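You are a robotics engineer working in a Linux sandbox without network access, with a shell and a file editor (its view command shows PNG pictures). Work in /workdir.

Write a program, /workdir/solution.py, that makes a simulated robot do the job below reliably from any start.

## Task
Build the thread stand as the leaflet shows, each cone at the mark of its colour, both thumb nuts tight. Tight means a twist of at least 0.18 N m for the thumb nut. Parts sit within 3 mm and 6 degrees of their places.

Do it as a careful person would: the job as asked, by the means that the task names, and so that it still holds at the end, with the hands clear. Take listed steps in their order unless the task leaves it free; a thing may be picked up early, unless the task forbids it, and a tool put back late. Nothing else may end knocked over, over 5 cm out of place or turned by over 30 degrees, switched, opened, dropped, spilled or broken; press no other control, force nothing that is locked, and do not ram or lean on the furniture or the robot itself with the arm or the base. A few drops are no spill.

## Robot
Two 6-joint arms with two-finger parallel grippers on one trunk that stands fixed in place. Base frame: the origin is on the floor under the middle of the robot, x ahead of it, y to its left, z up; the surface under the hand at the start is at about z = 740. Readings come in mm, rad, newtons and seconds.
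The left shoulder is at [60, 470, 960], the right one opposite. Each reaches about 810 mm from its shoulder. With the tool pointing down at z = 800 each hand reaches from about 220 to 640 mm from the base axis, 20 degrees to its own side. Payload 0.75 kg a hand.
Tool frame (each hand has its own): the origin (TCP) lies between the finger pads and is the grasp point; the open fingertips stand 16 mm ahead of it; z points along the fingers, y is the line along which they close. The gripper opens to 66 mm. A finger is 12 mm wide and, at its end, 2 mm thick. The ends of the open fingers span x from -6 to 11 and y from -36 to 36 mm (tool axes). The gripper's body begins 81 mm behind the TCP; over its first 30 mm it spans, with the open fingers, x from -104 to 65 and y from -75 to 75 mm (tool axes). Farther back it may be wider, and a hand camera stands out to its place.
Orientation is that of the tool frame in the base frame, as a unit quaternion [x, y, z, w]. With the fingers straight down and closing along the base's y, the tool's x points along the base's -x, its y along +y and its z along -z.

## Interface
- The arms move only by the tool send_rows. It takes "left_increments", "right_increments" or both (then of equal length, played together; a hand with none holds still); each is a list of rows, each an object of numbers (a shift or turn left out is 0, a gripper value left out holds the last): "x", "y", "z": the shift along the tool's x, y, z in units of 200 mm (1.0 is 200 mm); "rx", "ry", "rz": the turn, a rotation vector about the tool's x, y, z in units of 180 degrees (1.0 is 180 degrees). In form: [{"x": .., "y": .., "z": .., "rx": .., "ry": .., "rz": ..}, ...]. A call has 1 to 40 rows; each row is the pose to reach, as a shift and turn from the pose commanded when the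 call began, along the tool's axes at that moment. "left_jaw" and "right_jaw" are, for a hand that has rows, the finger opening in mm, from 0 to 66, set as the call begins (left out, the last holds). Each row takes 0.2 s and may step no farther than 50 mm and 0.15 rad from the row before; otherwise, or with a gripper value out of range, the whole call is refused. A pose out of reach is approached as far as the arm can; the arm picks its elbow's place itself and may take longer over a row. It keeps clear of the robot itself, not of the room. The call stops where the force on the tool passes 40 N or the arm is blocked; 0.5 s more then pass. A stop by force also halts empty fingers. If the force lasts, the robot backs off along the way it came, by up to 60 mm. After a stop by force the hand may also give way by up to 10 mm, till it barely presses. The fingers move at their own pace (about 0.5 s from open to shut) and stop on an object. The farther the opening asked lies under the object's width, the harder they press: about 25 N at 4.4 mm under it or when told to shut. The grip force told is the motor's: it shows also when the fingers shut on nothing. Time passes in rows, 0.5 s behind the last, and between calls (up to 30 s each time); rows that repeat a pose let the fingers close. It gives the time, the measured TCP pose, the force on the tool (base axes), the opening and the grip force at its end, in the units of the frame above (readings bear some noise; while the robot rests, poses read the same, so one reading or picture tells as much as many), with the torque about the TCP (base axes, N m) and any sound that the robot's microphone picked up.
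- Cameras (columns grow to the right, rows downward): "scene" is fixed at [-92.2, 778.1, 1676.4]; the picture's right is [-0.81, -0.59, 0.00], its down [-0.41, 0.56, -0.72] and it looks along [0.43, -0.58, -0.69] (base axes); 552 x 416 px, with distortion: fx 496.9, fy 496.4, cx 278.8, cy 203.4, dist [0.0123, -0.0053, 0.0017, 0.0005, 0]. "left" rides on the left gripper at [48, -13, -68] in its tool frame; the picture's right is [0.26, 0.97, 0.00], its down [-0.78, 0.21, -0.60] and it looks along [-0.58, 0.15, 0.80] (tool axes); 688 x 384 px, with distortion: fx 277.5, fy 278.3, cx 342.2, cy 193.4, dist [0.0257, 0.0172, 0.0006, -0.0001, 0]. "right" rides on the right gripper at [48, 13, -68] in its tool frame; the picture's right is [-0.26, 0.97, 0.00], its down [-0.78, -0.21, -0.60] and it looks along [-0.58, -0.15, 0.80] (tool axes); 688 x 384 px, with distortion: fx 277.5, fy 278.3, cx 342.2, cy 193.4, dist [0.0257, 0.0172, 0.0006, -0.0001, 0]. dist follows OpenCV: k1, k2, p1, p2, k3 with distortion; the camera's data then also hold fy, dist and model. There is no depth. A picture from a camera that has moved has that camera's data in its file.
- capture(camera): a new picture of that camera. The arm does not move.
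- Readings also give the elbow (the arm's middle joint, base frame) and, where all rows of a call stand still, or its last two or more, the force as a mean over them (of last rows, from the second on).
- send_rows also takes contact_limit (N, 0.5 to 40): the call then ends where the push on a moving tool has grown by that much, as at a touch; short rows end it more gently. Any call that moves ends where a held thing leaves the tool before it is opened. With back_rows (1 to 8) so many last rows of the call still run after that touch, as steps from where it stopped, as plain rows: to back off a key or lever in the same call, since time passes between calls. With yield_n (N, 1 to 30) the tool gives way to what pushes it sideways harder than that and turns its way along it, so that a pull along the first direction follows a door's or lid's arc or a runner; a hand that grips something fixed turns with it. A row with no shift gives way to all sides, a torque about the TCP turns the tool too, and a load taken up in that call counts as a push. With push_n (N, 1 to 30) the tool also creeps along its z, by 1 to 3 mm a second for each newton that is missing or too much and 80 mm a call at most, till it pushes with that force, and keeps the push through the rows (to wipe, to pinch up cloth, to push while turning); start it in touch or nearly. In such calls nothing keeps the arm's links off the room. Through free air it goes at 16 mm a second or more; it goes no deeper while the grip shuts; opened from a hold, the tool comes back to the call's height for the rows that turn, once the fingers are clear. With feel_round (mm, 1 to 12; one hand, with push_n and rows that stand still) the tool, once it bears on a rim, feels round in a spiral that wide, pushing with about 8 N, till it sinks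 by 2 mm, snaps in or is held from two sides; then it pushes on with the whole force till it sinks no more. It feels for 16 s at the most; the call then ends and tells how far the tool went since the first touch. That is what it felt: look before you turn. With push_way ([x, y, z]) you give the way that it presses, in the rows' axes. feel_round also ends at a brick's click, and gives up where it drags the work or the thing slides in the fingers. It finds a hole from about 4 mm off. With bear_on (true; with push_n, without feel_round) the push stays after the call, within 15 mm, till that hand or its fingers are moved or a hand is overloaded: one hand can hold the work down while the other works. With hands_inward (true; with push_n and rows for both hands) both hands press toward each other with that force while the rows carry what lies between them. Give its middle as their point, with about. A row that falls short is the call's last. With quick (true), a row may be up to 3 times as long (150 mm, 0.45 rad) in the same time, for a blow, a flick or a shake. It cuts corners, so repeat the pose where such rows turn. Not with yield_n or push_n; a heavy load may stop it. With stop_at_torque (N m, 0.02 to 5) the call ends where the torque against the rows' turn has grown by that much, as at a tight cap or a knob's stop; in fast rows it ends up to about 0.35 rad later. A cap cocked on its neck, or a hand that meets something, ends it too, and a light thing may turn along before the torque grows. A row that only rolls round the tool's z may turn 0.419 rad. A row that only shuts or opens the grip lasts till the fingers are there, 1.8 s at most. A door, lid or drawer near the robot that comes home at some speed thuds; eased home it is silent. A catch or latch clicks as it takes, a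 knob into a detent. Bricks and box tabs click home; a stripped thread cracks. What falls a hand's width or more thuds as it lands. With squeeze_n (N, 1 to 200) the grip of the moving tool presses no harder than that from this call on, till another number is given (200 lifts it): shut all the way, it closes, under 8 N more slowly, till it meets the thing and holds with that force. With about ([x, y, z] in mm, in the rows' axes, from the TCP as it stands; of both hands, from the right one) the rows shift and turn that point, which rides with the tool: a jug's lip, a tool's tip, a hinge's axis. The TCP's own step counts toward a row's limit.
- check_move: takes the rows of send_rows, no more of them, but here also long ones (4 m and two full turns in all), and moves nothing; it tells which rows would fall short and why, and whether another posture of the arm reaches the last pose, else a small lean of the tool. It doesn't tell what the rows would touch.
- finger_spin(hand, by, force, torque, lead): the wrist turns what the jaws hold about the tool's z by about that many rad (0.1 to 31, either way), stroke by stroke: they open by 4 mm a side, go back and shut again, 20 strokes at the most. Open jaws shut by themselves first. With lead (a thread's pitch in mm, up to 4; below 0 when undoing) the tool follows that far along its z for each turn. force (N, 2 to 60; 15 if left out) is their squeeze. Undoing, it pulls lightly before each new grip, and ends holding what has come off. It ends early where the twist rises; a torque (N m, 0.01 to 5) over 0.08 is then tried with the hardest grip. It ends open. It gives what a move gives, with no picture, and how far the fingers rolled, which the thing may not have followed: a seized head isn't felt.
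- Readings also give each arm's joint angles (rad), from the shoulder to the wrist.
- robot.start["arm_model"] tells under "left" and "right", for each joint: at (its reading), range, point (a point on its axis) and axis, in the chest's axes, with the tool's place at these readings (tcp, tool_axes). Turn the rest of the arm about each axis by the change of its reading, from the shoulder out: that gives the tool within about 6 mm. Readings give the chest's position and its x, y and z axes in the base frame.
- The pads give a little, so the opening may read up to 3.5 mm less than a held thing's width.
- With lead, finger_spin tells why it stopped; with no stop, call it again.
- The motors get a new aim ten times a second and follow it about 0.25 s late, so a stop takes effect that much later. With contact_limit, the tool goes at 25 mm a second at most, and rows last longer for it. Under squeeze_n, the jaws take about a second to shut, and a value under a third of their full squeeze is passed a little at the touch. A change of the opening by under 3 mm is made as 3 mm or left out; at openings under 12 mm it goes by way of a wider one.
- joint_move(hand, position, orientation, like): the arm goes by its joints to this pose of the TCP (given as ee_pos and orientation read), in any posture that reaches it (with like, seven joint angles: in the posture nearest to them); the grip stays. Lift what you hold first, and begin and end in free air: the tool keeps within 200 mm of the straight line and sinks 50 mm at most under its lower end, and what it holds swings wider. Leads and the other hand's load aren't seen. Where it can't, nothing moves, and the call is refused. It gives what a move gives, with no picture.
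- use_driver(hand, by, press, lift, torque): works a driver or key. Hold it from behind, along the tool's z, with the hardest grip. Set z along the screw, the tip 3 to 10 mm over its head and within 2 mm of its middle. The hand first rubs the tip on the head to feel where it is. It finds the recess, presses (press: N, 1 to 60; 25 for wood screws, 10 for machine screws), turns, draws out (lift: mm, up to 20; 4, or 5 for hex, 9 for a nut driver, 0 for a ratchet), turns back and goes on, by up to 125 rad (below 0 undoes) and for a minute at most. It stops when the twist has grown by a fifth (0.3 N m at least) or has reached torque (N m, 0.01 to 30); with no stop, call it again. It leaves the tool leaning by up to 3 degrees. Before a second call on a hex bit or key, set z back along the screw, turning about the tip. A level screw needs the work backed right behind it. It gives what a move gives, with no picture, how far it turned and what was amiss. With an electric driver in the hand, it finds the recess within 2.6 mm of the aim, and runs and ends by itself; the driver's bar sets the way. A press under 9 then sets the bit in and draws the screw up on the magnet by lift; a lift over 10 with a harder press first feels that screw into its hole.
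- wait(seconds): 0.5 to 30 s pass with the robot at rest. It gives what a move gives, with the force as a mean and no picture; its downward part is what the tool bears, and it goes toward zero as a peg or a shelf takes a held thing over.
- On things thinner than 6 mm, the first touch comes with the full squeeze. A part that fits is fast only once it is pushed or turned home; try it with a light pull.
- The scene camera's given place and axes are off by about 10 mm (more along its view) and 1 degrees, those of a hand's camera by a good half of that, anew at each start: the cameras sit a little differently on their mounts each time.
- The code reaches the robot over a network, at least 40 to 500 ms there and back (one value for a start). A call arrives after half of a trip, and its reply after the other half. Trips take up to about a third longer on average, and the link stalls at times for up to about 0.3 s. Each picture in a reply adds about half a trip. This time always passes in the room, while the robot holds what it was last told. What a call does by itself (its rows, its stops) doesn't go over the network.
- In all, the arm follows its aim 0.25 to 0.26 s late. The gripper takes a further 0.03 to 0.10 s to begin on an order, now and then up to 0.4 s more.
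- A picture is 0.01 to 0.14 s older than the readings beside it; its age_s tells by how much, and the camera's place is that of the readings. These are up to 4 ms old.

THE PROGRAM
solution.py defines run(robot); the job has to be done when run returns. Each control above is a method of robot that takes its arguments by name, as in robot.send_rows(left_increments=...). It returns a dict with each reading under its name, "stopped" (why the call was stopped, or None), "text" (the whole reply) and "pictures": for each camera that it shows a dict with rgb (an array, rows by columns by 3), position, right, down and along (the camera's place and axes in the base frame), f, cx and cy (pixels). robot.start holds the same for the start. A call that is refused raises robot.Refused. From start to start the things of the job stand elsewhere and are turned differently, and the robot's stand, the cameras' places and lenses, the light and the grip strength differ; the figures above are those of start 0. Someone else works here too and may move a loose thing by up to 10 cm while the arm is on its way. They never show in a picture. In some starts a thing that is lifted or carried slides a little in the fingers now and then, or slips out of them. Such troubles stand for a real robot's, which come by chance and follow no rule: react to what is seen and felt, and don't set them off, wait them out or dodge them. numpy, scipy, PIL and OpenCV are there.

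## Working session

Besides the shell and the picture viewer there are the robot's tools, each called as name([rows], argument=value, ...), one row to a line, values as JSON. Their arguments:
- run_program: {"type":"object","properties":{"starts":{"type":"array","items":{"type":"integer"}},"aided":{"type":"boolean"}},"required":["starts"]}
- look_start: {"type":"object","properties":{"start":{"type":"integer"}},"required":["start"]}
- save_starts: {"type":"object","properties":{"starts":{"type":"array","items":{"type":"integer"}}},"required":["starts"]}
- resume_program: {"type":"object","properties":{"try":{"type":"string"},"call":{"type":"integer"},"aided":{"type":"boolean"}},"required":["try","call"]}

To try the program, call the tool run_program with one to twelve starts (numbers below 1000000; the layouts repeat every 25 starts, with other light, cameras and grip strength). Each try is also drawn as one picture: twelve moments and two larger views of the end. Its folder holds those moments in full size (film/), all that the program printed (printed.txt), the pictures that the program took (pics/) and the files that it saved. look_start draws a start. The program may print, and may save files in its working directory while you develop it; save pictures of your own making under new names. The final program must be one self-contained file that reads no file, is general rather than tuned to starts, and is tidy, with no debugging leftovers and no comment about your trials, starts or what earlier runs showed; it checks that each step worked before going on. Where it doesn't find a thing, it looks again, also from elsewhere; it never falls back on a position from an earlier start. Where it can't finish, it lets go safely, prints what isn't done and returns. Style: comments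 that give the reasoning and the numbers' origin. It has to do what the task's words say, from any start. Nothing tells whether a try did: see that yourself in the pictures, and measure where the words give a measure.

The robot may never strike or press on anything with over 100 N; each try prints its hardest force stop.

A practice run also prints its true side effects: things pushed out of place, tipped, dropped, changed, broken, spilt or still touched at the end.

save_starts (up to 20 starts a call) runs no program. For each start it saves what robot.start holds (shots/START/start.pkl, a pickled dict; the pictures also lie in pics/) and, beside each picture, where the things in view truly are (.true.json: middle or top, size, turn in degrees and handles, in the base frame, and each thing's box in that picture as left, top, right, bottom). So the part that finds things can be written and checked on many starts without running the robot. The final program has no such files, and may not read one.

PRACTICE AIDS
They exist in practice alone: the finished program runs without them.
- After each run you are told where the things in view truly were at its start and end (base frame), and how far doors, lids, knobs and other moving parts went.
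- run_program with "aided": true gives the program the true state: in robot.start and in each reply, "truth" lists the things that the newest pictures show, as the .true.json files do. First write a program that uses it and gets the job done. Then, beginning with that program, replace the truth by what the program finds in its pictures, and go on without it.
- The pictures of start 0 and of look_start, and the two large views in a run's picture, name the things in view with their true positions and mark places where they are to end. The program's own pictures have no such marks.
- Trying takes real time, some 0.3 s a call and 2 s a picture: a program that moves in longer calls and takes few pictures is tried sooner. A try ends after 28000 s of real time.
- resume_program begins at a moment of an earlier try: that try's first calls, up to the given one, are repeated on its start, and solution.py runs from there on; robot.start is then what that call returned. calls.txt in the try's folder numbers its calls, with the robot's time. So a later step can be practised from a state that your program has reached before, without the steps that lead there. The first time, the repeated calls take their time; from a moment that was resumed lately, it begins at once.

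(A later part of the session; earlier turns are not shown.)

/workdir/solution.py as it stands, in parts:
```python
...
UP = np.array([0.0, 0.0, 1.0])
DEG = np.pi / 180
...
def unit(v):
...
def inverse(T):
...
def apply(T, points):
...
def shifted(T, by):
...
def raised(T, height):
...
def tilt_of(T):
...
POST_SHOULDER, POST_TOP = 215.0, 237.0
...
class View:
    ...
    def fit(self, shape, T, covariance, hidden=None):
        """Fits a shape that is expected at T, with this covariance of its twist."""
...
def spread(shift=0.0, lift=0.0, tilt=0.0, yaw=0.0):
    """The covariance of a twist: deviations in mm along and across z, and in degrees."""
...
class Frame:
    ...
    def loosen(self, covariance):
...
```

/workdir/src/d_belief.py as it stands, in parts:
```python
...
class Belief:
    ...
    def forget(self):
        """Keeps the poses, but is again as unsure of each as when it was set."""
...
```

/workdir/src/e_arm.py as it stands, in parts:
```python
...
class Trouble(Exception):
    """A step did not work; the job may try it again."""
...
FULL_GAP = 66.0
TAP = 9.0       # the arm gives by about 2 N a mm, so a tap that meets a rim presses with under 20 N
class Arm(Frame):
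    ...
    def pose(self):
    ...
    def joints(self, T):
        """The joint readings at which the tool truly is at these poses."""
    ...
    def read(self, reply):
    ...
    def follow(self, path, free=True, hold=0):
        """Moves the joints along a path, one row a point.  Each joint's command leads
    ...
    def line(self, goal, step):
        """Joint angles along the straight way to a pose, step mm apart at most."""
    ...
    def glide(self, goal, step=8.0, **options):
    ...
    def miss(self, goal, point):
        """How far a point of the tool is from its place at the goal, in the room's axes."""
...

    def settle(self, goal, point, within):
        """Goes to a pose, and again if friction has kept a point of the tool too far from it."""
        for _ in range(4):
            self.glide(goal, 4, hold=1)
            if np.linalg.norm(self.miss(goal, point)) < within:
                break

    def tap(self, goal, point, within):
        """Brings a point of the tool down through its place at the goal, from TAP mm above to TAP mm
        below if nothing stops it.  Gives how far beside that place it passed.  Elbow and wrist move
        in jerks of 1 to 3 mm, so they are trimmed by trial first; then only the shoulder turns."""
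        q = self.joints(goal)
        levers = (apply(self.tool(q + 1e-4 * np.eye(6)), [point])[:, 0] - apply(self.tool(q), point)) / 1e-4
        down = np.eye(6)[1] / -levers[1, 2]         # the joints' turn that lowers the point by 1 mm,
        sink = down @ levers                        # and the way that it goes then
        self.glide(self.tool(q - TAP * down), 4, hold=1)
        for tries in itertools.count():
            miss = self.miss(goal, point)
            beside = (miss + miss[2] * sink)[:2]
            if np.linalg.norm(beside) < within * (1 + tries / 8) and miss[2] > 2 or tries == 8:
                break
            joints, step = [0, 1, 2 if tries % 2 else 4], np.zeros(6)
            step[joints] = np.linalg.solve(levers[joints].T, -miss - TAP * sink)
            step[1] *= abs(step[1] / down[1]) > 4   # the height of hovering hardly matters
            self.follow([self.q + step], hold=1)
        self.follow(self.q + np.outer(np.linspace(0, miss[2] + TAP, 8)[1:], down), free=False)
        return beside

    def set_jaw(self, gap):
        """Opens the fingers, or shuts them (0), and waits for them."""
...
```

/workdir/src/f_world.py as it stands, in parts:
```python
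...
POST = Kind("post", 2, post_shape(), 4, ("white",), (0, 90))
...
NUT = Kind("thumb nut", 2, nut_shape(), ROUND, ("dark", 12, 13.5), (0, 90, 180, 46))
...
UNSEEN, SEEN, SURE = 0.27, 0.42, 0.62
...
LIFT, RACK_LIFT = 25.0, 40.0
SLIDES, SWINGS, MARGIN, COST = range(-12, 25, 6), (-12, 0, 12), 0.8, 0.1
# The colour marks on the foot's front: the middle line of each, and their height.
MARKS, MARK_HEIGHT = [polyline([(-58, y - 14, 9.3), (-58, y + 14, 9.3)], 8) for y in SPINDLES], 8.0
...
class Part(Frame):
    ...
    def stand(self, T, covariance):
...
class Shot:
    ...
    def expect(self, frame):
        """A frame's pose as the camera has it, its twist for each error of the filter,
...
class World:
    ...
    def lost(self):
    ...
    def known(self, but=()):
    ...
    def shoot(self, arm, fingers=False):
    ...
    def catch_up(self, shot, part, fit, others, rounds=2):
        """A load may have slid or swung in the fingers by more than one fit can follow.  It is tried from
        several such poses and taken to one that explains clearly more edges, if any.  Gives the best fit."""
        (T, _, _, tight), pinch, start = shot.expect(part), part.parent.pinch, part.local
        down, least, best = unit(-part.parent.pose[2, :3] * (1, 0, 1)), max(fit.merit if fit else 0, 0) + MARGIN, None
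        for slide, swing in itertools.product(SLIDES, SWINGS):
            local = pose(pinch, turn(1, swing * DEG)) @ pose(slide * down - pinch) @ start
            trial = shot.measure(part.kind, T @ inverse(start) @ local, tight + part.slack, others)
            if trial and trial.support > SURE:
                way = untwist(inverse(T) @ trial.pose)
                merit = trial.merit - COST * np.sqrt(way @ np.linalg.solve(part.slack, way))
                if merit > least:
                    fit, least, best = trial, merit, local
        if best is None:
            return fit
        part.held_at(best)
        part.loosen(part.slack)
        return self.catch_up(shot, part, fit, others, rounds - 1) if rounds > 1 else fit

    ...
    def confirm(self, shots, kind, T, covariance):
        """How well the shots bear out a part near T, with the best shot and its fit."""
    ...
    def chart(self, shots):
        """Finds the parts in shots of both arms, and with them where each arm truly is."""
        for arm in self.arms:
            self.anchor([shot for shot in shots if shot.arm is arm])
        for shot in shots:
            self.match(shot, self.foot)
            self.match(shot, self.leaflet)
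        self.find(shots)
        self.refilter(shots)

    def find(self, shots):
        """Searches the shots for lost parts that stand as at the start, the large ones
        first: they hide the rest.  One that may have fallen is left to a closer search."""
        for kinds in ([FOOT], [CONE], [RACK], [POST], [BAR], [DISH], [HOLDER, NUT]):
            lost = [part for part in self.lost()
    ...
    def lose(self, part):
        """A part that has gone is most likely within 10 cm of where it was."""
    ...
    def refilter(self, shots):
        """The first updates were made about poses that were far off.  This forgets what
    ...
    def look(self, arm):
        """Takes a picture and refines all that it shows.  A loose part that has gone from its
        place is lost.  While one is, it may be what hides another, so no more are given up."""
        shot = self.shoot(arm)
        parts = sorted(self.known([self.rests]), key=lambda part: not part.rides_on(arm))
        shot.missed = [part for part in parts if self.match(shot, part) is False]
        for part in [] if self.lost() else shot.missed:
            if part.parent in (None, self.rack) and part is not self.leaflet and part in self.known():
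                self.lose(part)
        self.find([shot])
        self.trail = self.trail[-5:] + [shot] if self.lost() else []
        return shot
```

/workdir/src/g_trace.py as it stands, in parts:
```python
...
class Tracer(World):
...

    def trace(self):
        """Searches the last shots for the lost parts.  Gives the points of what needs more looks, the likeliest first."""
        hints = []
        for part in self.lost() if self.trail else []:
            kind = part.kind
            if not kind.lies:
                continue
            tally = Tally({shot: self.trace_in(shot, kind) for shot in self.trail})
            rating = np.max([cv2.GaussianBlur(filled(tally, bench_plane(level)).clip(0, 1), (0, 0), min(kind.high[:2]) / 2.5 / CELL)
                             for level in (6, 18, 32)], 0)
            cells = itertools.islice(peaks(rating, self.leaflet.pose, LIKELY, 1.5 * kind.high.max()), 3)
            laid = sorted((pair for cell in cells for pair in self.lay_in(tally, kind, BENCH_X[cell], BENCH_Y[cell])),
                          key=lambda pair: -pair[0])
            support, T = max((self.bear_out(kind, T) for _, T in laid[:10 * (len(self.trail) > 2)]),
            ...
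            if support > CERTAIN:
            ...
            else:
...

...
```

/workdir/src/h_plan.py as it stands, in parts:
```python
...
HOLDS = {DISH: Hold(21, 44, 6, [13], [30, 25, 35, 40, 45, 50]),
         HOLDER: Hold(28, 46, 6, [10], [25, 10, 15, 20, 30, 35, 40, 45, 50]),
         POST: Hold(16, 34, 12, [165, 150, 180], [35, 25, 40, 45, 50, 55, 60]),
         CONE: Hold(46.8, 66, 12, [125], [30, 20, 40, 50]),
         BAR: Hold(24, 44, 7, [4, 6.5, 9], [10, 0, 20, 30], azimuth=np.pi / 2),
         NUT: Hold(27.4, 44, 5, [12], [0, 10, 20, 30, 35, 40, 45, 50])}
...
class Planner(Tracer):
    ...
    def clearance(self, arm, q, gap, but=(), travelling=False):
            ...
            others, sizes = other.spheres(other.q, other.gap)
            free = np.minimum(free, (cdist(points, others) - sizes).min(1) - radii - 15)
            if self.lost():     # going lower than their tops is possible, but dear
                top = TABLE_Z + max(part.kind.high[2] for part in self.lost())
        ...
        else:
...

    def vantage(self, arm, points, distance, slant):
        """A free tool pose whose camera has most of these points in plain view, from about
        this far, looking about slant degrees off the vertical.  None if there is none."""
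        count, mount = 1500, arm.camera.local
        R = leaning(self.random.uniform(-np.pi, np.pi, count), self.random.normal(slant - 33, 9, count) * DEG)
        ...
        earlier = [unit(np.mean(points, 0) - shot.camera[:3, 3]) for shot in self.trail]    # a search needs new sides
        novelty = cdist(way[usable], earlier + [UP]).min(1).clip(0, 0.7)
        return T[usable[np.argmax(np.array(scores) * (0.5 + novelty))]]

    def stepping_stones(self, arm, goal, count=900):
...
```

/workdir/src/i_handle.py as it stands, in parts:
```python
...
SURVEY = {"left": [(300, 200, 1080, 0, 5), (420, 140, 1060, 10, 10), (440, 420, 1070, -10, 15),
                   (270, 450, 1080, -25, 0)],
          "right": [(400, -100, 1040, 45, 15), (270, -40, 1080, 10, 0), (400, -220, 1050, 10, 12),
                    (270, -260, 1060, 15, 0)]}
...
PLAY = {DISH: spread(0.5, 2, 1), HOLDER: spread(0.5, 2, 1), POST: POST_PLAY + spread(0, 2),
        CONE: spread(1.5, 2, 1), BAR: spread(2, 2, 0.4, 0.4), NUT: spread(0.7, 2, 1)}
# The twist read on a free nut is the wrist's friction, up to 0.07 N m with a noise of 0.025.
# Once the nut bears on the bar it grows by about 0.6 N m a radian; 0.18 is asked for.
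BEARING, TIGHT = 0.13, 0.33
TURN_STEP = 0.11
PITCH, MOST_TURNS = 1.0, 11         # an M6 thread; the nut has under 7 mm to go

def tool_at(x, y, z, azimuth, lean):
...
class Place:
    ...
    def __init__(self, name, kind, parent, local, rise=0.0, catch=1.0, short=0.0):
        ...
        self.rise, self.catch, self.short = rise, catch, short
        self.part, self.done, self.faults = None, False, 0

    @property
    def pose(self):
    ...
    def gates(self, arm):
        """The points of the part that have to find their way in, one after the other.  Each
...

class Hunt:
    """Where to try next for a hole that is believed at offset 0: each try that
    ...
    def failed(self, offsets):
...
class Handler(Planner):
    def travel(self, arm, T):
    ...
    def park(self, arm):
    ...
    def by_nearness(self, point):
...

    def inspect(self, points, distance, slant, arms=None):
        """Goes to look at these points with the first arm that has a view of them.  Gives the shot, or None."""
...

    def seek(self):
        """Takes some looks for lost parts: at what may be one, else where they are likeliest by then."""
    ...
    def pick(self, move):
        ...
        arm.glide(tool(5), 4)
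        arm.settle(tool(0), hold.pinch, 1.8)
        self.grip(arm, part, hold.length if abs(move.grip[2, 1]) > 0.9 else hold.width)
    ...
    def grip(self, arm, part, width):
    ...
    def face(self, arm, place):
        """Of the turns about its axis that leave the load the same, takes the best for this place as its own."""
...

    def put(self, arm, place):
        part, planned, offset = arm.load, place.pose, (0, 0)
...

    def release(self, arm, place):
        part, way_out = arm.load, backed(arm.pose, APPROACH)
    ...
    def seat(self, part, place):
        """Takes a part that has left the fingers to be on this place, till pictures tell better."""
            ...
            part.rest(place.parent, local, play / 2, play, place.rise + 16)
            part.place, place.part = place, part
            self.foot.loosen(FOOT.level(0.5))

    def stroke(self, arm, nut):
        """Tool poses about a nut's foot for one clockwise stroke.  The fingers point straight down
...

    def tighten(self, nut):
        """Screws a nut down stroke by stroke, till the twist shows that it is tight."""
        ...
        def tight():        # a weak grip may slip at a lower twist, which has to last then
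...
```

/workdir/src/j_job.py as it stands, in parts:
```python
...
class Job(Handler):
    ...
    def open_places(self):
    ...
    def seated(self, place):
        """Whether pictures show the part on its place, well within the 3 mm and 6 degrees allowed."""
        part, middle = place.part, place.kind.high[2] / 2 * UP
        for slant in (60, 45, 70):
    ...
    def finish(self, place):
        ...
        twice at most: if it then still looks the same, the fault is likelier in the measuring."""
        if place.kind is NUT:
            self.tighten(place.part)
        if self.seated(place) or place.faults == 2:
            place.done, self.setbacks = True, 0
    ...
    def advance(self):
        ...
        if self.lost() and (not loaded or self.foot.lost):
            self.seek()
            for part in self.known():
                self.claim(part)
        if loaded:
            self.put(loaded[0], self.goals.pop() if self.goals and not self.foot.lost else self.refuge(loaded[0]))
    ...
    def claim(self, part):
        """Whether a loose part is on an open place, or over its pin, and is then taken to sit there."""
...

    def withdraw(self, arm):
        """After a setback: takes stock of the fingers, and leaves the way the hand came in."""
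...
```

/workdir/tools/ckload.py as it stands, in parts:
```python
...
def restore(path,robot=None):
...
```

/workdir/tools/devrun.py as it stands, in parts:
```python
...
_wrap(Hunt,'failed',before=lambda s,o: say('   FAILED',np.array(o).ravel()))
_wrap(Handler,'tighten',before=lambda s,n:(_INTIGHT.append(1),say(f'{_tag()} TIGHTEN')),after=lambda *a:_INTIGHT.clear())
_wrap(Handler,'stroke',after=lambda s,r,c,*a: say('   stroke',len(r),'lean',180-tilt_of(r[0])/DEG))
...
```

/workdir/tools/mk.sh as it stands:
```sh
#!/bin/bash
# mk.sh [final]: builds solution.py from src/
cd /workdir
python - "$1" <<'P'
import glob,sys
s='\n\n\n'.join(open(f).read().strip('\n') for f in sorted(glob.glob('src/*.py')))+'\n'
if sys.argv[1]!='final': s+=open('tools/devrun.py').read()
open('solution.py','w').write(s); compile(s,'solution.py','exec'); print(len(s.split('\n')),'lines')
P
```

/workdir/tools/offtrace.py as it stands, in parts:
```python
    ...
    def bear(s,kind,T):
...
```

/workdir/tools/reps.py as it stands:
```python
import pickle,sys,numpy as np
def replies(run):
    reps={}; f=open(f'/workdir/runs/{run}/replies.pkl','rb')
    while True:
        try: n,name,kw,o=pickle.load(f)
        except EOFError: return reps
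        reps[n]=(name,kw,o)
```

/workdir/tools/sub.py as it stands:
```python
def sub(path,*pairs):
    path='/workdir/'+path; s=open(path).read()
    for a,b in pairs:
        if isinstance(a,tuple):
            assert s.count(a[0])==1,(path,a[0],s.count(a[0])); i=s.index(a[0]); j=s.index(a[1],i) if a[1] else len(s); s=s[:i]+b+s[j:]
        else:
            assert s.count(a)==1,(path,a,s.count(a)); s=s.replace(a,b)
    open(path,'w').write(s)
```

```bash
cd /workdir; cat > /tmp/e.py <<'E'
exec(open('/workdir/tools/sub.py').read())
sub('src/e_arm.py',
(('    def settle(self, goal, point, within):','    def tap('),'''    def settle(self, goal, point):
        """Goes to a pose, and again while friction keeps a point of the tool too far from it.
        Each try misses by chance, so the 1.8 mm asked of the first grow to what a grip can bear."""
        for within in np.linspace(1.8, 4.5, 7):
            self.glide(goal, 4, hold=1)
            if np.linalg.norm(self.miss(goal, point)) < within:
                return
        raise Trouble(f"the {self.side} hand does not get to {goal[:3, 3].round()}")

'''))
sub('src/f_world.py',
('SLIDES, SWINGS, MARGIN, COST = range(-12, 25, 6), (-12, 0, 12), 0.8, 0.1\n',
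'''# Slides (mm) and swings (degrees) in the fingers are tried in steps that one fit can bridge.
SLIDES, SWINGS = range(-12, 25, 6), (-12, 0, 12)
'''),
('''        """A load may have slid or swung in the fingers by more than one fit can follow.  It is tried from
        several such poses and taken to one that explains clearly more edges, if any.  Gives the best fit."""
        (T, _, _, tight), pinch, start = shot.expect(part), part.parent.pinch, part.local
        down, least, best = unit(-part.parent.pose[2, :3] * (1, 0, 1)), max(fit.merit if fit else 0, 0) + MARGIN, None
''','''        """A load may have slid or swung in the fingers by more than one fit can follow.  It is tried
        from several such poses and taken to one that explains clearly more edges, if any: the
        farther off, the more.  Gives the best fit."""
        (T, _, _, tight), pinch, start = shot.expect(part), part.parent.pinch, part.local
        down, least, best = unit(-part.parent.pose[2, :3] * (1, 0, 1)), max(fit.merit if fit else 0, 0) + 0.8, None
'''),
('trial.merit - COST * np.sqrt','trial.merit - 0.1 * np.sqrt'),
('''        self.find(shots)
        self.refilter(shots)
''','''        self.find(shots)
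        self.refilter(shots)
        for arm in self.arms:
            fits = [shot.fits[self.foot] for shot in shots if shot.arm is arm and self.foot in shot.fits]
            if sum(fit.merit > 2.5 for fit in fits) < 2:
                raise Trouble(f"the {arm.side} camera's pictures of the foot do not agree")
'''))
sub('src/h_plan.py',
('''            free = np.minimum(free, (cdist(points, others) - sizes).min(1) - radii - 15)
''','''            leeway = 60 if other.load else 15       # with a load it is about to go down and back
            free = np.minimum(free, (cdist(points, others) - sizes).min(1) - radii - leeway)
'''),
('''    def vantage(self, arm, points, distance, slant):
        """A free tool pose whose camera has most of these points in plain view, from about
        this far, looking about slant degrees off the vertical.  None if there is none."""
''','''    def vantage(self, arm, points, distance, slant, along=None):
        """A free tool pose whose camera has most of these points in plain view, from about this far, looking
        about slant degrees off the vertical, and if possible along a given line.  None if there is none."""
'''),
('''        novelty = cdist(way[usable], earlier + [UP]).min(1).clip(0, 0.7)
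        return T[usable[np.argmax(np.array(scores) * (0.5 + novelty))]]
''','''        worth = cdist(way[usable], earlier + [UP]).min(1) if along is None else np.abs(way[usable] @ along)
        return T[usable[np.argmax(np.array(scores) * (0.5 + worth.clip(0, 0.7)))]]
'''))
sub('src/i_handle.py',
('''# Once the nut bears on the bar it grows by about 0.6 N m a radian; 0.18 is asked for.
BEARING, TIGHT = 0.13, 0.33
''','''# Once the nut bears on the bar it grows by about 0.6 N m a radian; 0.18 is asked for.
# A grip of 25 N slips at about 0.3, and then reads anything from there down.
BEARING, ENOUGH, TIGHT = 0.13, 0.24, 0.33
'''),
('''        self.part, self.done, self.faults = None, False, 0
''','''        self.part, self.done, self.faults = None, False, 0
        self.twists = []        # those read while a nut was turned here
'''),
('''class Hunt:''','''def is_tight(twists):
    """A nut keeps the highest twist that it has been given.  Three readings have to show that,
    or the last two; the longer the fingers have been slipping, the less margin is asked."""
    bearing = sorted(twist for twist in twists if twist > BEARING)
    return sum(twists[-2:]) / 2 > TIGHT or sum(bearing[-3:]) / 3 > max(TIGHT - 0.007 * len(bearing), ENOUGH)


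class Hunt:'''),
(('    def inspect(self','    def seek(self'),'''    def go_see(self, arm, *view):
        """Takes the arm to a vantage and looks.  Gives the shot, or None if there is no vantage."""
        T = self.vantage(arm, *view)
        if T is None:
            return None
        self.travel(arm, T)
        if arm.gap < FULL_GAP - 3 and not arm.load:
            arm.set_jaw(FULL_GAP)
        return self.look(arm)

    def inspect(self, points, distance, slant, arms=None):
        """Goes to look at these points with the first arm that has a view of them.  Gives the shot, or None."""
        for arm in arms or self.by_nearness(np.mean(points, 0)):
            self.park(self.other(arm))
            shot = self.go_see(arm, points, distance, slant)
            if shot:
                return shot
        return None

    def survey(self):
        """Looks over the work place with both hands.  A second survey starts afresh, from other places."""
        shots = []
        self.belief.forget()
        for part in self.parts:
            part.lost = part is not self.leaflet
        self.park(self.right)
        for arm in self.arms:
            for place in SURVEY[arm.side]:
                other = self.random.uniform(-1, 1, 5) * (40, 50, 0, 25, 5) * min(self.setbacks, 1)
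                self.travel(arm, tool_at(*place + other))
                shots.append(self.shoot(arm, fingers=True))
            self.park(arm)
        self.chart(shots)

'''),
('arm.settle(tool(0), hold.pinch, 1.8)','arm.settle(tool(0), hold.pinch)'),
(('    def put(self, arm, place):','    def release('),'''    def witnesses(self, arm, place):
        """The hand's own camera looks down along a post, and can hardly tell a slide in the fingers from
        a swing.  So the other hand watches from the side, if it can get there.  Gives a list of it, or none."""
        other, points = self.other(arm), apply(place.pose, np.outer((25, 60, 100, 140, POST_TOP), UP))
        with contextlib.suppress(Trouble):
            if place.kind is POST and place.rise and any(
                    self.go_see(other, points, distance, 60, arm.pose[:3, 1]) for distance in (270, 360)):
                return [other]
        return []

    def put(self, arm, place):
        part, planned, offset = arm.load, place.pose, (0, 0)

        def tool(height):
            return shifted(place.pose, (*offset, height)) @ inverse(part.local)

        def off_place():
            return (part.pose - place.pose)[:3, 3]

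        def watch():
            for eye in eyes:
                self.look(eye)

        self.park(self.other(arm))
        self.face(arm, place)
        self.travel(arm, tool(place.rise + 22))
        self.look(arm)
        eyes = self.witnesses(arm, place) + [arm]
        if place.parent and (place.parent not in self.known() or np.linalg.norm((place.pose - planned)[:3, 3]) > 8):
            raise Trouble(f"the {place.parent.kind.name} has been moved")
        arm.way_out = tool(place.rise + 22)[:3, 3]
        for hole, entry in place.gates(arm):
            self.thread(arm, hole, entry, place.catch, watch)
        if place.rise and place.catch < 2:      # a snug part shows where its pin truly is
            offset = off_place()[:2]
        height, last = off_place()[2], place.short + 4
        for height in np.linspace(height, last, int(np.ceil((height - last) / 25)) + 1)[1:] if height > last else []:
            arm.glide(tool(height), 5, free=False)
        for press, allowed in ((1.5, 3.5), (5.0, 10.0 + 4 * self.setbacks)):      # let go a little high, it drops home
            arm.glide(tool(place.short - press), 2.5, free=False)
            watch()
            highest = (apply(part.pose, part.kind.outline) - apply(place.pose, part.kind.outline))[:, 2].max()
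            if highest < place.short + allowed:
                return self.release(arm, place)
        raise Trouble(f"the {part.kind.name} does not go down")

    def thread(self, arm, hole, entry, catch, watch):
        """Taps until this point of the load has gone in by half the depth of a tap, and not down beside its way in."""
        part, hunt = arm.load, Hunt(catch)
        for _ in range(12):
            offset = hunt.best()
            beside = arm.tap(entry(offset) @ inverse(part.local), apply(part.local, hole), 0.4 * catch)
            watch()
            off = apply(part.pose, hole) - apply(entry((0, 0)), hole)
            if off[2] < -TAP / 2 and np.linalg.norm(off[:2]) < catch + 4:
                return
            hunt.failed([offset + beside, off[:2]])
            arm.glide(raised(arm.pose, TAP - off[2]), 4, free=False)
            watch()
        raise Trouble(f"the {part.kind.name} does not go on")

'''),
('part.place, place.part = place, part\n','part.place, place.part, place.twists = place, part, []\n'),
(('    def tighten(self, nut):',None),'''    def tighten(self, place):
        """Screws a nut down stroke by stroke, till the twist shows that it is tight.  Once it bears, the
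        twist is read after each row, and the fingers grip anew before they can work their way off it."""
        nut, twists = place.part, place.twists
        arm = self.by_nearness(nut.pose[:3, 3])[0]
        grips, turned, done = self.stroke(arm, nut), 0.0, 0

        def tools(height=0.0):
            return shifted(grips, nut.pose[:3, 3] + height * UP)

        self.park(self.other(arm))
        self.travel(arm, tools(40)[0])
        arm.set_jaw(HOLDS[NUT].opening)
        if nut not in self.look(arm).fits:
            raise Trouble(f"the {nut.kind.name} is not in view")
        arm.way_out = arm.pose[:3, 3]
        arm.glide(tools(4)[0], 6)
        while not is_tight(twists) and turned < 2 * np.pi * MOST_TURNS:
            if done:
                arm.follow(arm.joints(tools(2))[done::-1])
            self.look(arm)
            arm.settle(tools()[0], 11 * UP)
            self.grip(arm, nut, HOLDS[NUT].width)
            path, done, slow = arm.joints(tools()) - arm.joints(tools()[0]) + arm.q, 0, 0
            while done < len(path) - 1 and slow < 6 and not is_tight(twists):
                rows = path[done + 1:][:4 if max(twists[-4:], default=0) < BEARING else 1]
                arm.follow(rows, free=False)
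                twists.append(arm.torque[2])
                done, slow = done + len(rows), slow + (len(rows) == 1)
            arm.way_out = tools(40)[done][:3, 3]
            arm.set_jaw(arm.opening)
            turned += (len(path) - 1) * TURN_STEP
            nut.local = raised(nut.local, -PITCH * done * TURN_STEP / (2 * np.pi))
            nut.loosen(spread(0.2, 0.5))
        arm.glide(tools(40)[done], 6)
        arm.way_out = None
        if not is_tight(twists):
            raise Trouble(f"the {nut.kind.name} does not get tight")
'''))
sub('src/j_job.py',
(('        part, middle = place.part, place.kind.high[2] / 2 * UP','        self.lose(part)\n        raise Trouble(f"{place.name} is not seen'),'''        part, middle, fits = place.part, place.kind.high[2] / 2 * UP, []
        for slant in (60, 45, 70, 35):      # it takes one clear view or two fair ones
            shot = self.inspect(apply(part.pose, part.kind.outline[::5] * (1.3, 1, 1) + 3 * UP),
                                150 + 1.2 * part.kind.high.max(), slant)
            fits += [shot.fits[part]] if shot and part in shot.fits else []
            if len(fits) == 2 or fits and fits[0].support > SURE:
                off = inverse(place.pose) @ part.pose
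                return np.linalg.norm(apply(off, middle) - middle) < 2.4 and tilt_of(off) < 4.5 * DEG
'''),
('''        if place.kind is NUT:
            self.tighten(place.part)
''','''        if place.kind is NUT and not is_tight(place.twists):
            self.tighten(place)
'''),
('''            self.seek()
            for part in self.known():
                self.claim(part)
''','''            self.recall()
            self.seek()
            self.recall()
            for part in self.known():
                self.claim(part)
'''),
('''    def withdraw(self, arm):''','''    def recall(self):
        """A lost part may be on an open place after all, if the last shots show one there."""
        for part, place in itertools.product(self.lost(), self.open_places()):
            T = raised(place.pose, place.short)
            if (part.lost and part.kind is place.kind and not place.part and not self.foot.lost
                    and self.confirm(self.trail, part.kind, T, PLAY[part.kind])[0] > SURE):
                part.stand(T, spread())
                self.seat(part, place)

    def withdraw(self, arm):'''))
E
python /tmp/e.py && sed -i "s/_wrap(Handler,'tighten',before=lambda s,n:/_wrap(Handler,'tighten',before=lambda s,n:/" tools/devrun.py && tools/mk.sh && python -m pyflakes solution.py 2>/dev/null | head
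```

```text
2596 lines
```

```bash
cd /workdir; cat > /tmp/e.py <<'E'
exec(open('/workdir/tools/sub.py').read())
sub('src/j_job.py',
('''            self.recall()
            self.seek()
            self.recall()
''','''            self.seek()
'''),
('''    def recall(self):
        """A lost part may be on an open place after all, if the last shots show one there."""
''','''    def trace(self):
        """A lost part may also be on an open place after all, if the last shots show one there."""
'''),
('''                self.seat(part, place)

    def withdraw''','''                self.seat(part, place)
        return super().trace()

    def withdraw'''))
sub('src/i_handle.py',
('grips, turned, done = self.stroke(arm, nut), 0.0, 0','grips, done = self.stroke(arm, nut), 0'),
('        while not is_tight(twists) and turned < 2 * np.pi * MOST_TURNS:\n','        for _ in range(int(2 * np.pi * MOST_TURNS / (TURN_STEP * (len(grips) - 1)))):\n'),
('            turned += (len(path) - 1) * TURN_STEP\n',''),
('''            nut.loosen(spread(0.2, 0.5))
''','''            nut.loosen(spread(0.2, 0.5))
            if is_tight(twists):
                break
'''))
E
python /tmp/e.py && tools/mk.sh
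```

```text
2596 lines
```

run_program(starts=[4,10], aided=true)

```text
start 4: the program ran to its end; ended at 1838 s after 813 calls; force stops 0; side effects: none; picture: runs/021_start4/film.png
truly, at the start (base frame, mm): thread stand foot middle [426.0, 68.0, 797.0], turned -91.0 degrees; square post middle [527.0, 237.0, 866.0], turned -92.0 degrees; square post middle [587.0, 236.0, 866.0], turned -92.0 degrees; cone dish middle [325.0, -241.0, 750.0], turned 1.0 degrees; cone holder middle [555.0, 329.0, 757.0], turned 66.0 degrees; binding thread cone middle [665.0, 356.0, 824.0], turned 129.0 degrees; cone dish middle [478.0, -241.0, 750.0], turned 135.0 degrees; cone holder middle [555.0, 93.0, 757.0], turned -48.0 degrees; binding thread cone middle [296.0, 429.0, 824.0], turned 46.0 degrees; cone dish middle [651.0, -236.0, 750.0], turned 10.0 degrees; cone holder middle [590.0, -6.0, 757.0], turned -89.0 degrees; binding thread cone middle [429.0, 370.0, 824.0], turned 6.0 degrees; thread guide bar middle [294.0, 48.0, 758.0], turned -91.0 degrees; thumb nut middle [529.0, -71.0, 749.0], turned 161.0 degrees; thumb nut middle [578.0, -122.0, 749.0], turned 9.0 degrees; toothed pulley middle [320.0, 645.0, 750.0], turned -90.0 degrees
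truly, at the end (base frame, mm): thread stand foot middle [426.0, 68.0, 797.0], turned -91.0 degrees; square post middle [422.0, -120.0, 874.0], turned 179.0 degrees; square post middle [430.0, 255.0, 874.0], turned -91.0 degrees; cone dish middle [426.0, 68.0, 766.0], turned -134.0 degrees; binding thread cone middle [429.0, 176.0, 843.0], turned 157.0 degrees; cone dish middle [424.0, -42.0, 766.0], turned -16.0 degrees; binding thread cone middle [427.0, 69.0, 843.0], turned 12.0 degrees; cone dish middle [429.0, 178.0, 766.0], turned 178.0 degrees; binding thread cone middle [425.0, -42.0, 843.0], turned -55.0 degrees; thread guide bar middle [313.0, 48.0, 747.0], turned -102.0 degrees; thumb nut middle [331.0, -66.0, 749.0], turned -79.0 degrees; thumb nut middle [578.0, -122.0, 749.0], turned 9.0 degrees; chain divider middle [370.0, -390.0, 755.0], turned -85.0 degrees; knurled nut middle [320.0, 565.0, 750.0], turned -90.0 degrees; chain divider middle [430.0, -390.0, 755.0], turned -88.0 degrees; toothed pulley middle [320.0, 645.0, 750.0], turned -90.0 degrees
Setback: the left hand does not get to [293.  48. 767.]
Setback: the left hand does not get to [293.  48. 767.]
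Setback: the left hand does not get to [293.  51. 767.]
Setback: the left hand does not get to [298.  48. 767.]
Setback: the bar is not in view
Setback: the left hand does not get to [290.  48. 772.]
Setback: the left hand does not get to [290.  46. 773.]
Setback: the left hand does not get to [287.  44. 770.]
Setback: the left hand does not get to [290.  44. 765.]
Setback: the left hand does not get to [315.  35. 758.]
Not done: the guide bar, the left thumb nut, the right thumb nut
calls 813 sim 1838 real 2916 cpu 257

start 10: the program ran to its end; ended at 1284 s after 582 calls; force stops 0; side effects: none; picture: runs/021_start10/film.png
truly, at the start (base frame, mm): thread stand foot middle [436.0, 61.0, 797.0], turned -92.0 degrees; square post middle [541.0, 213.0, 866.0], turned -104.0 degrees; square post middle [600.0, 198.0, 866.0], turned -104.0 degrees; cone dish middle [313.0, -229.0, 750.0], turned 84.0 degrees; cone holder middle [557.0, 136.0, 757.0], turned -11.0 degrees; binding thread cone middle [629.0, 337.0, 824.0], turned 16.0 degrees; cone dish middle [471.0, -222.0, 750.0], turned -91.0 degrees; cone holder middle [607.0, 77.0, 757.0], turned 154.0 degrees; binding thread cone middle [335.0, 358.0, 824.0], turned -40.0 degrees; cone dish middle [691.0, -251.0, 750.0], turned -174.0 degrees; cone holder middle [540.0, 42.0, 757.0], turned -103.0 degrees; binding thread cone middle [493.0, 368.0, 824.0], turned 9.0 degrees; thread guide bar middle [304.0, 57.0, 758.0], turned -86.0 degrees; thumb nut middle [537.0, -21.0, 749.0], turned -61.0 degrees; thumb nut middle [554.0, -84.0, 749.0], turned -52.0 degrees; bar rest middle [304.0, 57.0, 747.0], turned -86.0 degrees
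truly, at the end (base frame, mm): thread stand foot middle [436.0, 61.0, 797.0], turned -92.0 degrees; square post middle [430.0, -126.0, 874.0], turned -92.0 degrees; square post middle [442.0, 248.0, 874.0], turned -92.0 degrees; cone dish middle [439.0, 171.0, 766.0], turned 103.0 degrees; cone holder middle [440.0, 170.0, 794.0], turned -107.0 degrees; binding thread cone middle [653.0, 398.0, 824.0], turned 38.0 degrees; cone dish middle [432.0, -49.0, 766.0], turned 162.0 degrees; binding thread cone middle [437.0, 62.0, 843.0], turned -61.0 degrees; cone dish middle [436.0, 61.0, 766.0], turned -131.0 degrees; binding thread cone middle [431.0, -50.0, 843.0], turned -68.0 degrees; thread guide bar middle [304.0, 57.0, 758.0], turned -86.0 degrees; thumb nut middle [537.0, -146.0, 749.0], turned -70.0 degrees; thumb nut middle [276.0, -112.0, 749.0], turned 77.0 degrees; chain divider middle [370.0, -390.0, 755.0], turned -85.0 degrees; chain divider middle [430.0, -390.0, 755.0], turned -88.0 degrees; chain divider middle [490.0, -390.0, 755.0], turned -98.0 degrees
Setback: the dish has been moved
Setback: the left hand does not get to [624. 335. 870.]
Setback: the left hand does not get to [624. 335. 870.]
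Setback: the left hand does not get to [623. 339. 870.]
Setback: the left hand does not get to [619. 336. 870.]
Setback: the cone has been moved
Setback: the left hand does not get to [619. 337. 870.]
Setback: the left hand does not get to [631. 351. 870.]
Setback: the cone has been moved
Setback: the left hand does not get to [647. 384. 870.]
Setback: the cone has been moved
Not done: the left cone, the guide bar, the left thumb nut, the right thumb nut
calls 582 sim 1284 real 1902 cpu 201
```

```bash
cd /workdir; grep -n -m1 -B16 'SETBACK the left hand' runs/021_start4/log.txt | cut -c1-220; echo; grep -n -m1 -B18 'SETBACK the left hand' runs/021_start10/log.txt | cut -c1-220
```

```text
701-#589 t1243 PICK bar at [293.  50. 754.] by left lean 10 score 13.2
702-   #590 t1245 l jaw (44,) -> 44.0 f0.1 F [-2.1  4.  -1.9]
703-  #591 t1249 l travel [293.  74. 910.] miss [-3.89 -4.02  3.53] cpu 0.1 dur 3.7
704-  #592 t1249 l look cpu 0.3: foot[68/22]
705-  #593 t1252 l travel [293.  58. 822.] miss [ 3.05  4.11 -1.17] cpu 0.1 dur 2.9
706-  #594 t1252 l look cpu 0.2: foot[77/19]
707-   #595 t1254 l glide z45.4 miss [-3.22 -4.17  1.86] rot [ 0.68 -0.82  1.57] F [-0.8  3.4  0.4] g44.0 lag [  1   5   9  11   3 -10] 
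708-  #596 t1254 l look cpu 0.2: foot[75/15]
709-   #597 t1257 l glide z32.3 miss [ 5.72  1.04 -0.12] rot [-1.26  0.59 -0.27] F [-2.2  2.8  1.7] g44.0 lag [-1  9  5 -5  2  7] 
710-   #598 t1258 l glide z27.4 miss [-3.39 -3.57  0.76] rot [ 0.86 -1.    1.27] F [0.9 0.1 1.1] g44.0 lag [ 3  6 -1  5 -2 -9] 
711-   #599 t1260 l glide z27.4 miss [ 3.83  5.19 -1.8 ] rot [-0.95  1.39 -0.45] F [-0.4  0.1  1.8] g44.0 lag [-1  8  0 -4 -1  4] 
712-   #600 t1261 l glide z27.4 miss [-4.87 -2.85 -0.75] rot [ 1.19 -0.67  1.4 ] F [-0.2 -0.6 -0.3] g44.0 lag [  2  36   6   7   4 -10] 
713-   #601 t1262 l glide z27.4 miss [ 5.01  3.14 -0.76] rot [-1.59  1.04 -0.31] F [ 1.8 -1.5 -1.9] g44.0 lag [-4 50 -2  2  2  0] 
714-   #602 t1264 l glide z27.4 miss [-3.07 -2.94  1.14] rot [ 1.1  -0.9   1.32] F [ 1.  -2.9 -1.8] g44.0 lag [ -2  50  -4   9  -6 -10] 
715-   #603 t1265 l glide z27.4 miss [6.   2.94 0.45] rot [-1.75  0.89 -0.37] F [ 0.9 -2.4 -1.3] g44.0 lag [ 4 45 -4  0 -1  2] 
716-   #604 t1267 l glide z27.4 miss [-5.47 -3.22  1.62] rot [ 1.47 -0.9   1.86] F [-0.7 -0.7  0.5] g44.0 lag [-1 21 -4  5 -2 -2] 
717:#604 t1267 SETBACK the left hand does not get to [293.  48. 767.]

526-== checkpoint 436
527-   COLOURS marks [array([91.92, 27.63, 18.25], dtype=float32), array([114.5 ,  83.82,  12.62], dtype=float32), array([20.79, 16.55, 11.95], dtype=float32)] cones [array([42.91, 40.51, 38.26], dtype=float32), array([1
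528-  plan cpu 0.1 cone belief [623. 335. 827.] tilt 0 truth [629.0, 337.0, 824.0] tilt 0 -> the left cone [434. 170. 759.] tilt 0
529-#436 t964 PICK cone at [623. 335. 740.] by left lean 30 score 11.7
530-  #437 t970 l travel [554. 354. 996.] miss [-2.71 -6.53  1.5 ] cpu 0.1 dur 5.9
531-  #438 t970 l look cpu 0.1:
532-  #439 t973 l travel [598. 342. 918.] miss [0.82 6.2  0.63] cpu 0.1 dur 2.9
533-  #440 t973 l look cpu 0.1:
534-   #441 t975 l glide z146.0 miss [-1.87 -4.42  1.17] rot [ 1.46 -0.27 -2.18] F [-3.9  0.7 -0.2] g65.9 lag [-1  1 21 11  2 -8] 
535-  #442 t975 l look cpu 0.1:
536-   #443 t977 l glide z134.4 miss [1.52 4.7  1.9 ] rot [-1.38  0.07  2.56] F [-3.   0.3  1.1] g65.9 lag [-1  3 13 -7 11  3] 
537-   #444 t979 l glide z130.1 miss [ 0.42 -6.76  0.61] rot [ 1.71 -0.29 -2.96] F [-3.6  1.1  0.9] g65.9 lag [-2  7  9  8  8 -6] 
538-   #445 t980 l glide z130.1 miss [0.33 6.01 0.62] rot [-1.78  0.11  2.53] F [ 4.5 -1.1 -1.6] g65.9 lag [ -5  43   2   4   3 -10] 
539-   #446 t982 l glide z130.1 miss [-1.51 -6.31  1.58] rot [ 2.09 -0.1  -2.69] F [-3.2  0.8  0.7] g65.9 lag [-3  2 15 -3  4  3] 
540-   #447 t984 l glide z130.1 miss [ 1.51  6.94 -0.77] rot [-1.96  0.29  2.67] F [-2.8  0.9  0.7] g65.9 lag [-1  4 10  5  9 -4] 
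541-   #448 t985 l glide z130.1 miss [-1.71 -7.15 -0.62] rot [ 2.03  0.01 -3.29] F [ 3.2 -0.1  0.5] g65.9 lag [-2 31 -3  4  9 -7] 
542-   #449 t987 l glide z130.1 miss [2.16 7.4  1.46] rot [-2.15 -0.17  3.1 ] F [ 2.9 -0.2 -0.9] g65.9 lag [ -4  44   1   7   5 -10] 
543-   #450 t989 l glide z130.1 miss [-0.68 -6.88  2.74] rot [ 2.07 -0.34 -3.04] F [-2.2 -0.1 -0.2] g65.9 lag [-1  8 13  6  2 -5] 
544:#450 t989 SETBACK the left hand does not get to [624. 335. 870.]
```

```bash
cd /workdir; cat > /tmp/x.py <<'E'
exec(open('/workdir/tools/ckload.py').read())
for run in sys.argv[1:]:
    fs=sorted(glob.glob(f'/workdir/runs/{run}/ck/*.pkl'))
    for f in (fs[::5] if '021' in run else fs[-1:]):
        w=restore(f); print(run,f[-8:-4],*[(a.extra_lag*1000).round().astype(int).tolist() for a in w.arms])
E
python /tmp/x.py 021_start4 021_start10 $(ls runs | grep ^020)
```

```text
021_start4 0000 [[0, 0, 0, 0, 0, 0], [0, 0, 0, 0, 0, 0]] [[0, 0, 0, 0, 0, 0], [0, 0, 0, 0, 0, 0]]
021_start4 0106 [[0, -2, 0, -1, -1, 0], [1, 0, 0, -1, -1, 2]] [[1, 1, 2, -1, -1, 3], [1, -5, -1, -5, -1, 1]]
021_start4 0166 [[-1, 0, 0, 1, 1, 1], [1, 0, -2, -1, -1, -1]] [[0, 1, -2, 1, 2, 4], [2, -5, -1, -5, 1, 1]]
021_start4 0311 [[0, -2, 2, 2, -1, 2], [0, -1, 3, -3, -2, -3]] [[0, 1, -3, 1, 1, 2], [1, -4, 0, -2, 0, 1]]
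021_start4 0404 [[1, -3, 3, 8, -2, 3], [0, 0, 4, -3, -3, -7]] [[0, -1, -3, 0, 3, 2], [0, -4, 3, -3, -1, 1]]
021_start4 0458 [[2, -3, -2, 11, -5, 10], [1, 3, 5, -10, -5, -11]] [[1, -2, 0, 2, 1, 4], [2, -4, 7, -4, -4, 0]]
021_start4 0507 [[1, 2, -1, 19, -7, 14], [1, 3, 3, -12, 0, -23]] [[2, -1, 0, 1, 1, 3], [2, -4, 4, -4, -4, 1]]
021_start4 0554 [[0, 4, 2, 26, -6, 21], [0, 3, 4, -21, -7, -36]] [[1, -1, -1, -1, 1, 4], [4, -2, 6, -3, -4, 4]]
021_start4 0628 [[-1, 1, -1, 79, -4, 82], [0, 2, 5, -83, -3, -93]] [[1, -1, -1, -1, 1, 4], [4, -2, 6, -3, -4, 4]]
021_start4 0735 [[1, 3, -1, 180, -2, 194], [1, 0, -5, -187, -3, -194]] [[1, -1, -1, -1, 1, 4], [4, -2, 6, -3, -4, 4]]
021_start10 0000 [[0, 0, 0, 0, 0, 0], [0, 0, 0, 0, 0, 0]] [[0, 0, 0, 0, 0, 0], [0, 0, 0, 0, 0, 0]]
021_start10 0089 [[2, 0, -3, 0, 1, 1], [-1, -1, 0, -2, 1, -1]] [[1, -5, -1, 3, -2, -1], [0, -2, 9, -4, -1, -5]]
021_start10 0146 [[2, 0, -2, 7, 0, 5], [0, -1, 0, -6, -1, -7]] [[2, 0, 0, 2, 0, 3], [0, -3, 5, -2, 2, -1]]
021_start10 0196 [[1, 0, -4, 7, 1, 2], [0, -1, -3, -9, -1, -3]] [[1, 0, 0, 2, 0, 3], [0, -3, 3, -2, 2, -1]]
021_start10 0254 [[-1, 2, -3, 10, 0, -2], [0, -1, -3, -10, 2, 1]] [[1, 0, 1, 2, 0, 2], [0, -4, 3, -1, 2, -1]]
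021_start10 0297 [[-2, 2, -1, 12, 1, -2], [0, -3, -3, -12, 2, -2]] [[1, -5, 0, 3, -1, 1], [0, -3, 9, -2, -5, -2]]
021_start10 0368 [[-3, 0, -2, 23, 1, 0], [-1, 0, 0, -19, 1, -4]] [[4, -4, 1, 1, -2, 4], [0, -3, 8, -3, -4, 0]]
021_start10 0419 [[-3, 3, -2, 55, 0, 0], [-5, -1, -1, -40, 0, -7]] [[2, -1, 3, 0, -4, 3], [2, -4, 4, -3, -2, 2]]
021_start10 0484 [[-2, -2, -3, 116, 2, 1], [-5, -3, 2, -109, 1, -7]] [[2, -1, 3, 0, -4, 3], [2, -4, 4, -3, -2, 2]]
021_start10 0552 [[-5, -6, -6, 192, -1, -1], [-3, -3, -2, -181, 0, -5]] [[2, -1, 3, 0, -4, 3], [2, -4, 4, -3, -2, 2]]
020_start0 0707 [[1, -3, 2, 1, -3, -1], [0, -1, 5, -2, -5, 2]] [[1, -2, -2, 2, -2, 4], [-1, -2, 3, -2, 0, 0]]
020_start10 0612 [[-2, 5, -8, 0, 0, -4], [0, 4, -6, 2, 2, 0]] [[0, -5, 10, 2, -4, 5], [0, -7, 11, -1, -5, -3]]
020_start11 0783 [[0, -4, -4, 2, 3, -1], [-1, 1, 3, 2, 0, 3]] [[0, -3, -2, 2, -3, 6], [1, -1, 5, -2, 1, -6]]
020_start12 0770 [[-1, 3, -4, 2, 2, -1], [1, 1, 0, -1, -1, -2]] [[1, -4, 1, 2, -3, -1], [-1, 0, 7, -3, -2, 3]]
020_start13 0922 [[1, -2, -3, 0, 4, 0], [-1, -4, 1, 2, 2, 1]] [[2, -3, -4, 2, 1, 5], [0, -3, 8, -2, 0, -2]]
020_start16 0580 [[0, 2, 0, 1, 1, 2], [0, -2, -3, -2, -1, -3]] [[1, -1, -2, 2, 2, 2], [-1, -3, 3, -2, -2, 1]]
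020_start3 0545 [[3, 4, -1, -1, 0, 0], [1, 2, -2, -2, -4, 4]] [[-1, 0, -1, 2, 2, 2], [-3, -1, -2, -4, 0, -2]]
020_start4 0830 [[0, 0, 1, -2, 1, 2], [-1, -1, -2, 0, -2, -1]] [[1, 0, -1, 0, -1, 1], [0, -1, 0, -4, 1, 0]]
020_start5 0800 [[0, -1, 0, 0, -1, -1], [-3, -3, 2, 1, 0, -3]] [[-1, -9, 1, 3, -3, 0], [-1, -3, 10, -2, -1, -4]]
020_start7 0733 [[-1, 1, -6, 3, 2, 0], [-1, 0, -2, 2, 2, -1]] [[0, -4, -4, 1, -5, 4], [-1, 1, 6, -6, 0, 1]]
020_start8 0756 [[3, -6, 0, 3, -3, 5], [1, -5, 10, -3, -3, 0]] [[0, 1, -2, -3, -3, 1], [3, 0, -1, -2, -2, 5]]
020_start9 0762 [[0, 4, -1, 3, -1, -1], [-1, -3, 4, 1, -1, 2]] [[1, 5, -13, 2, 4, 3], [1, 11, -6, -4, 5, -3]]
```

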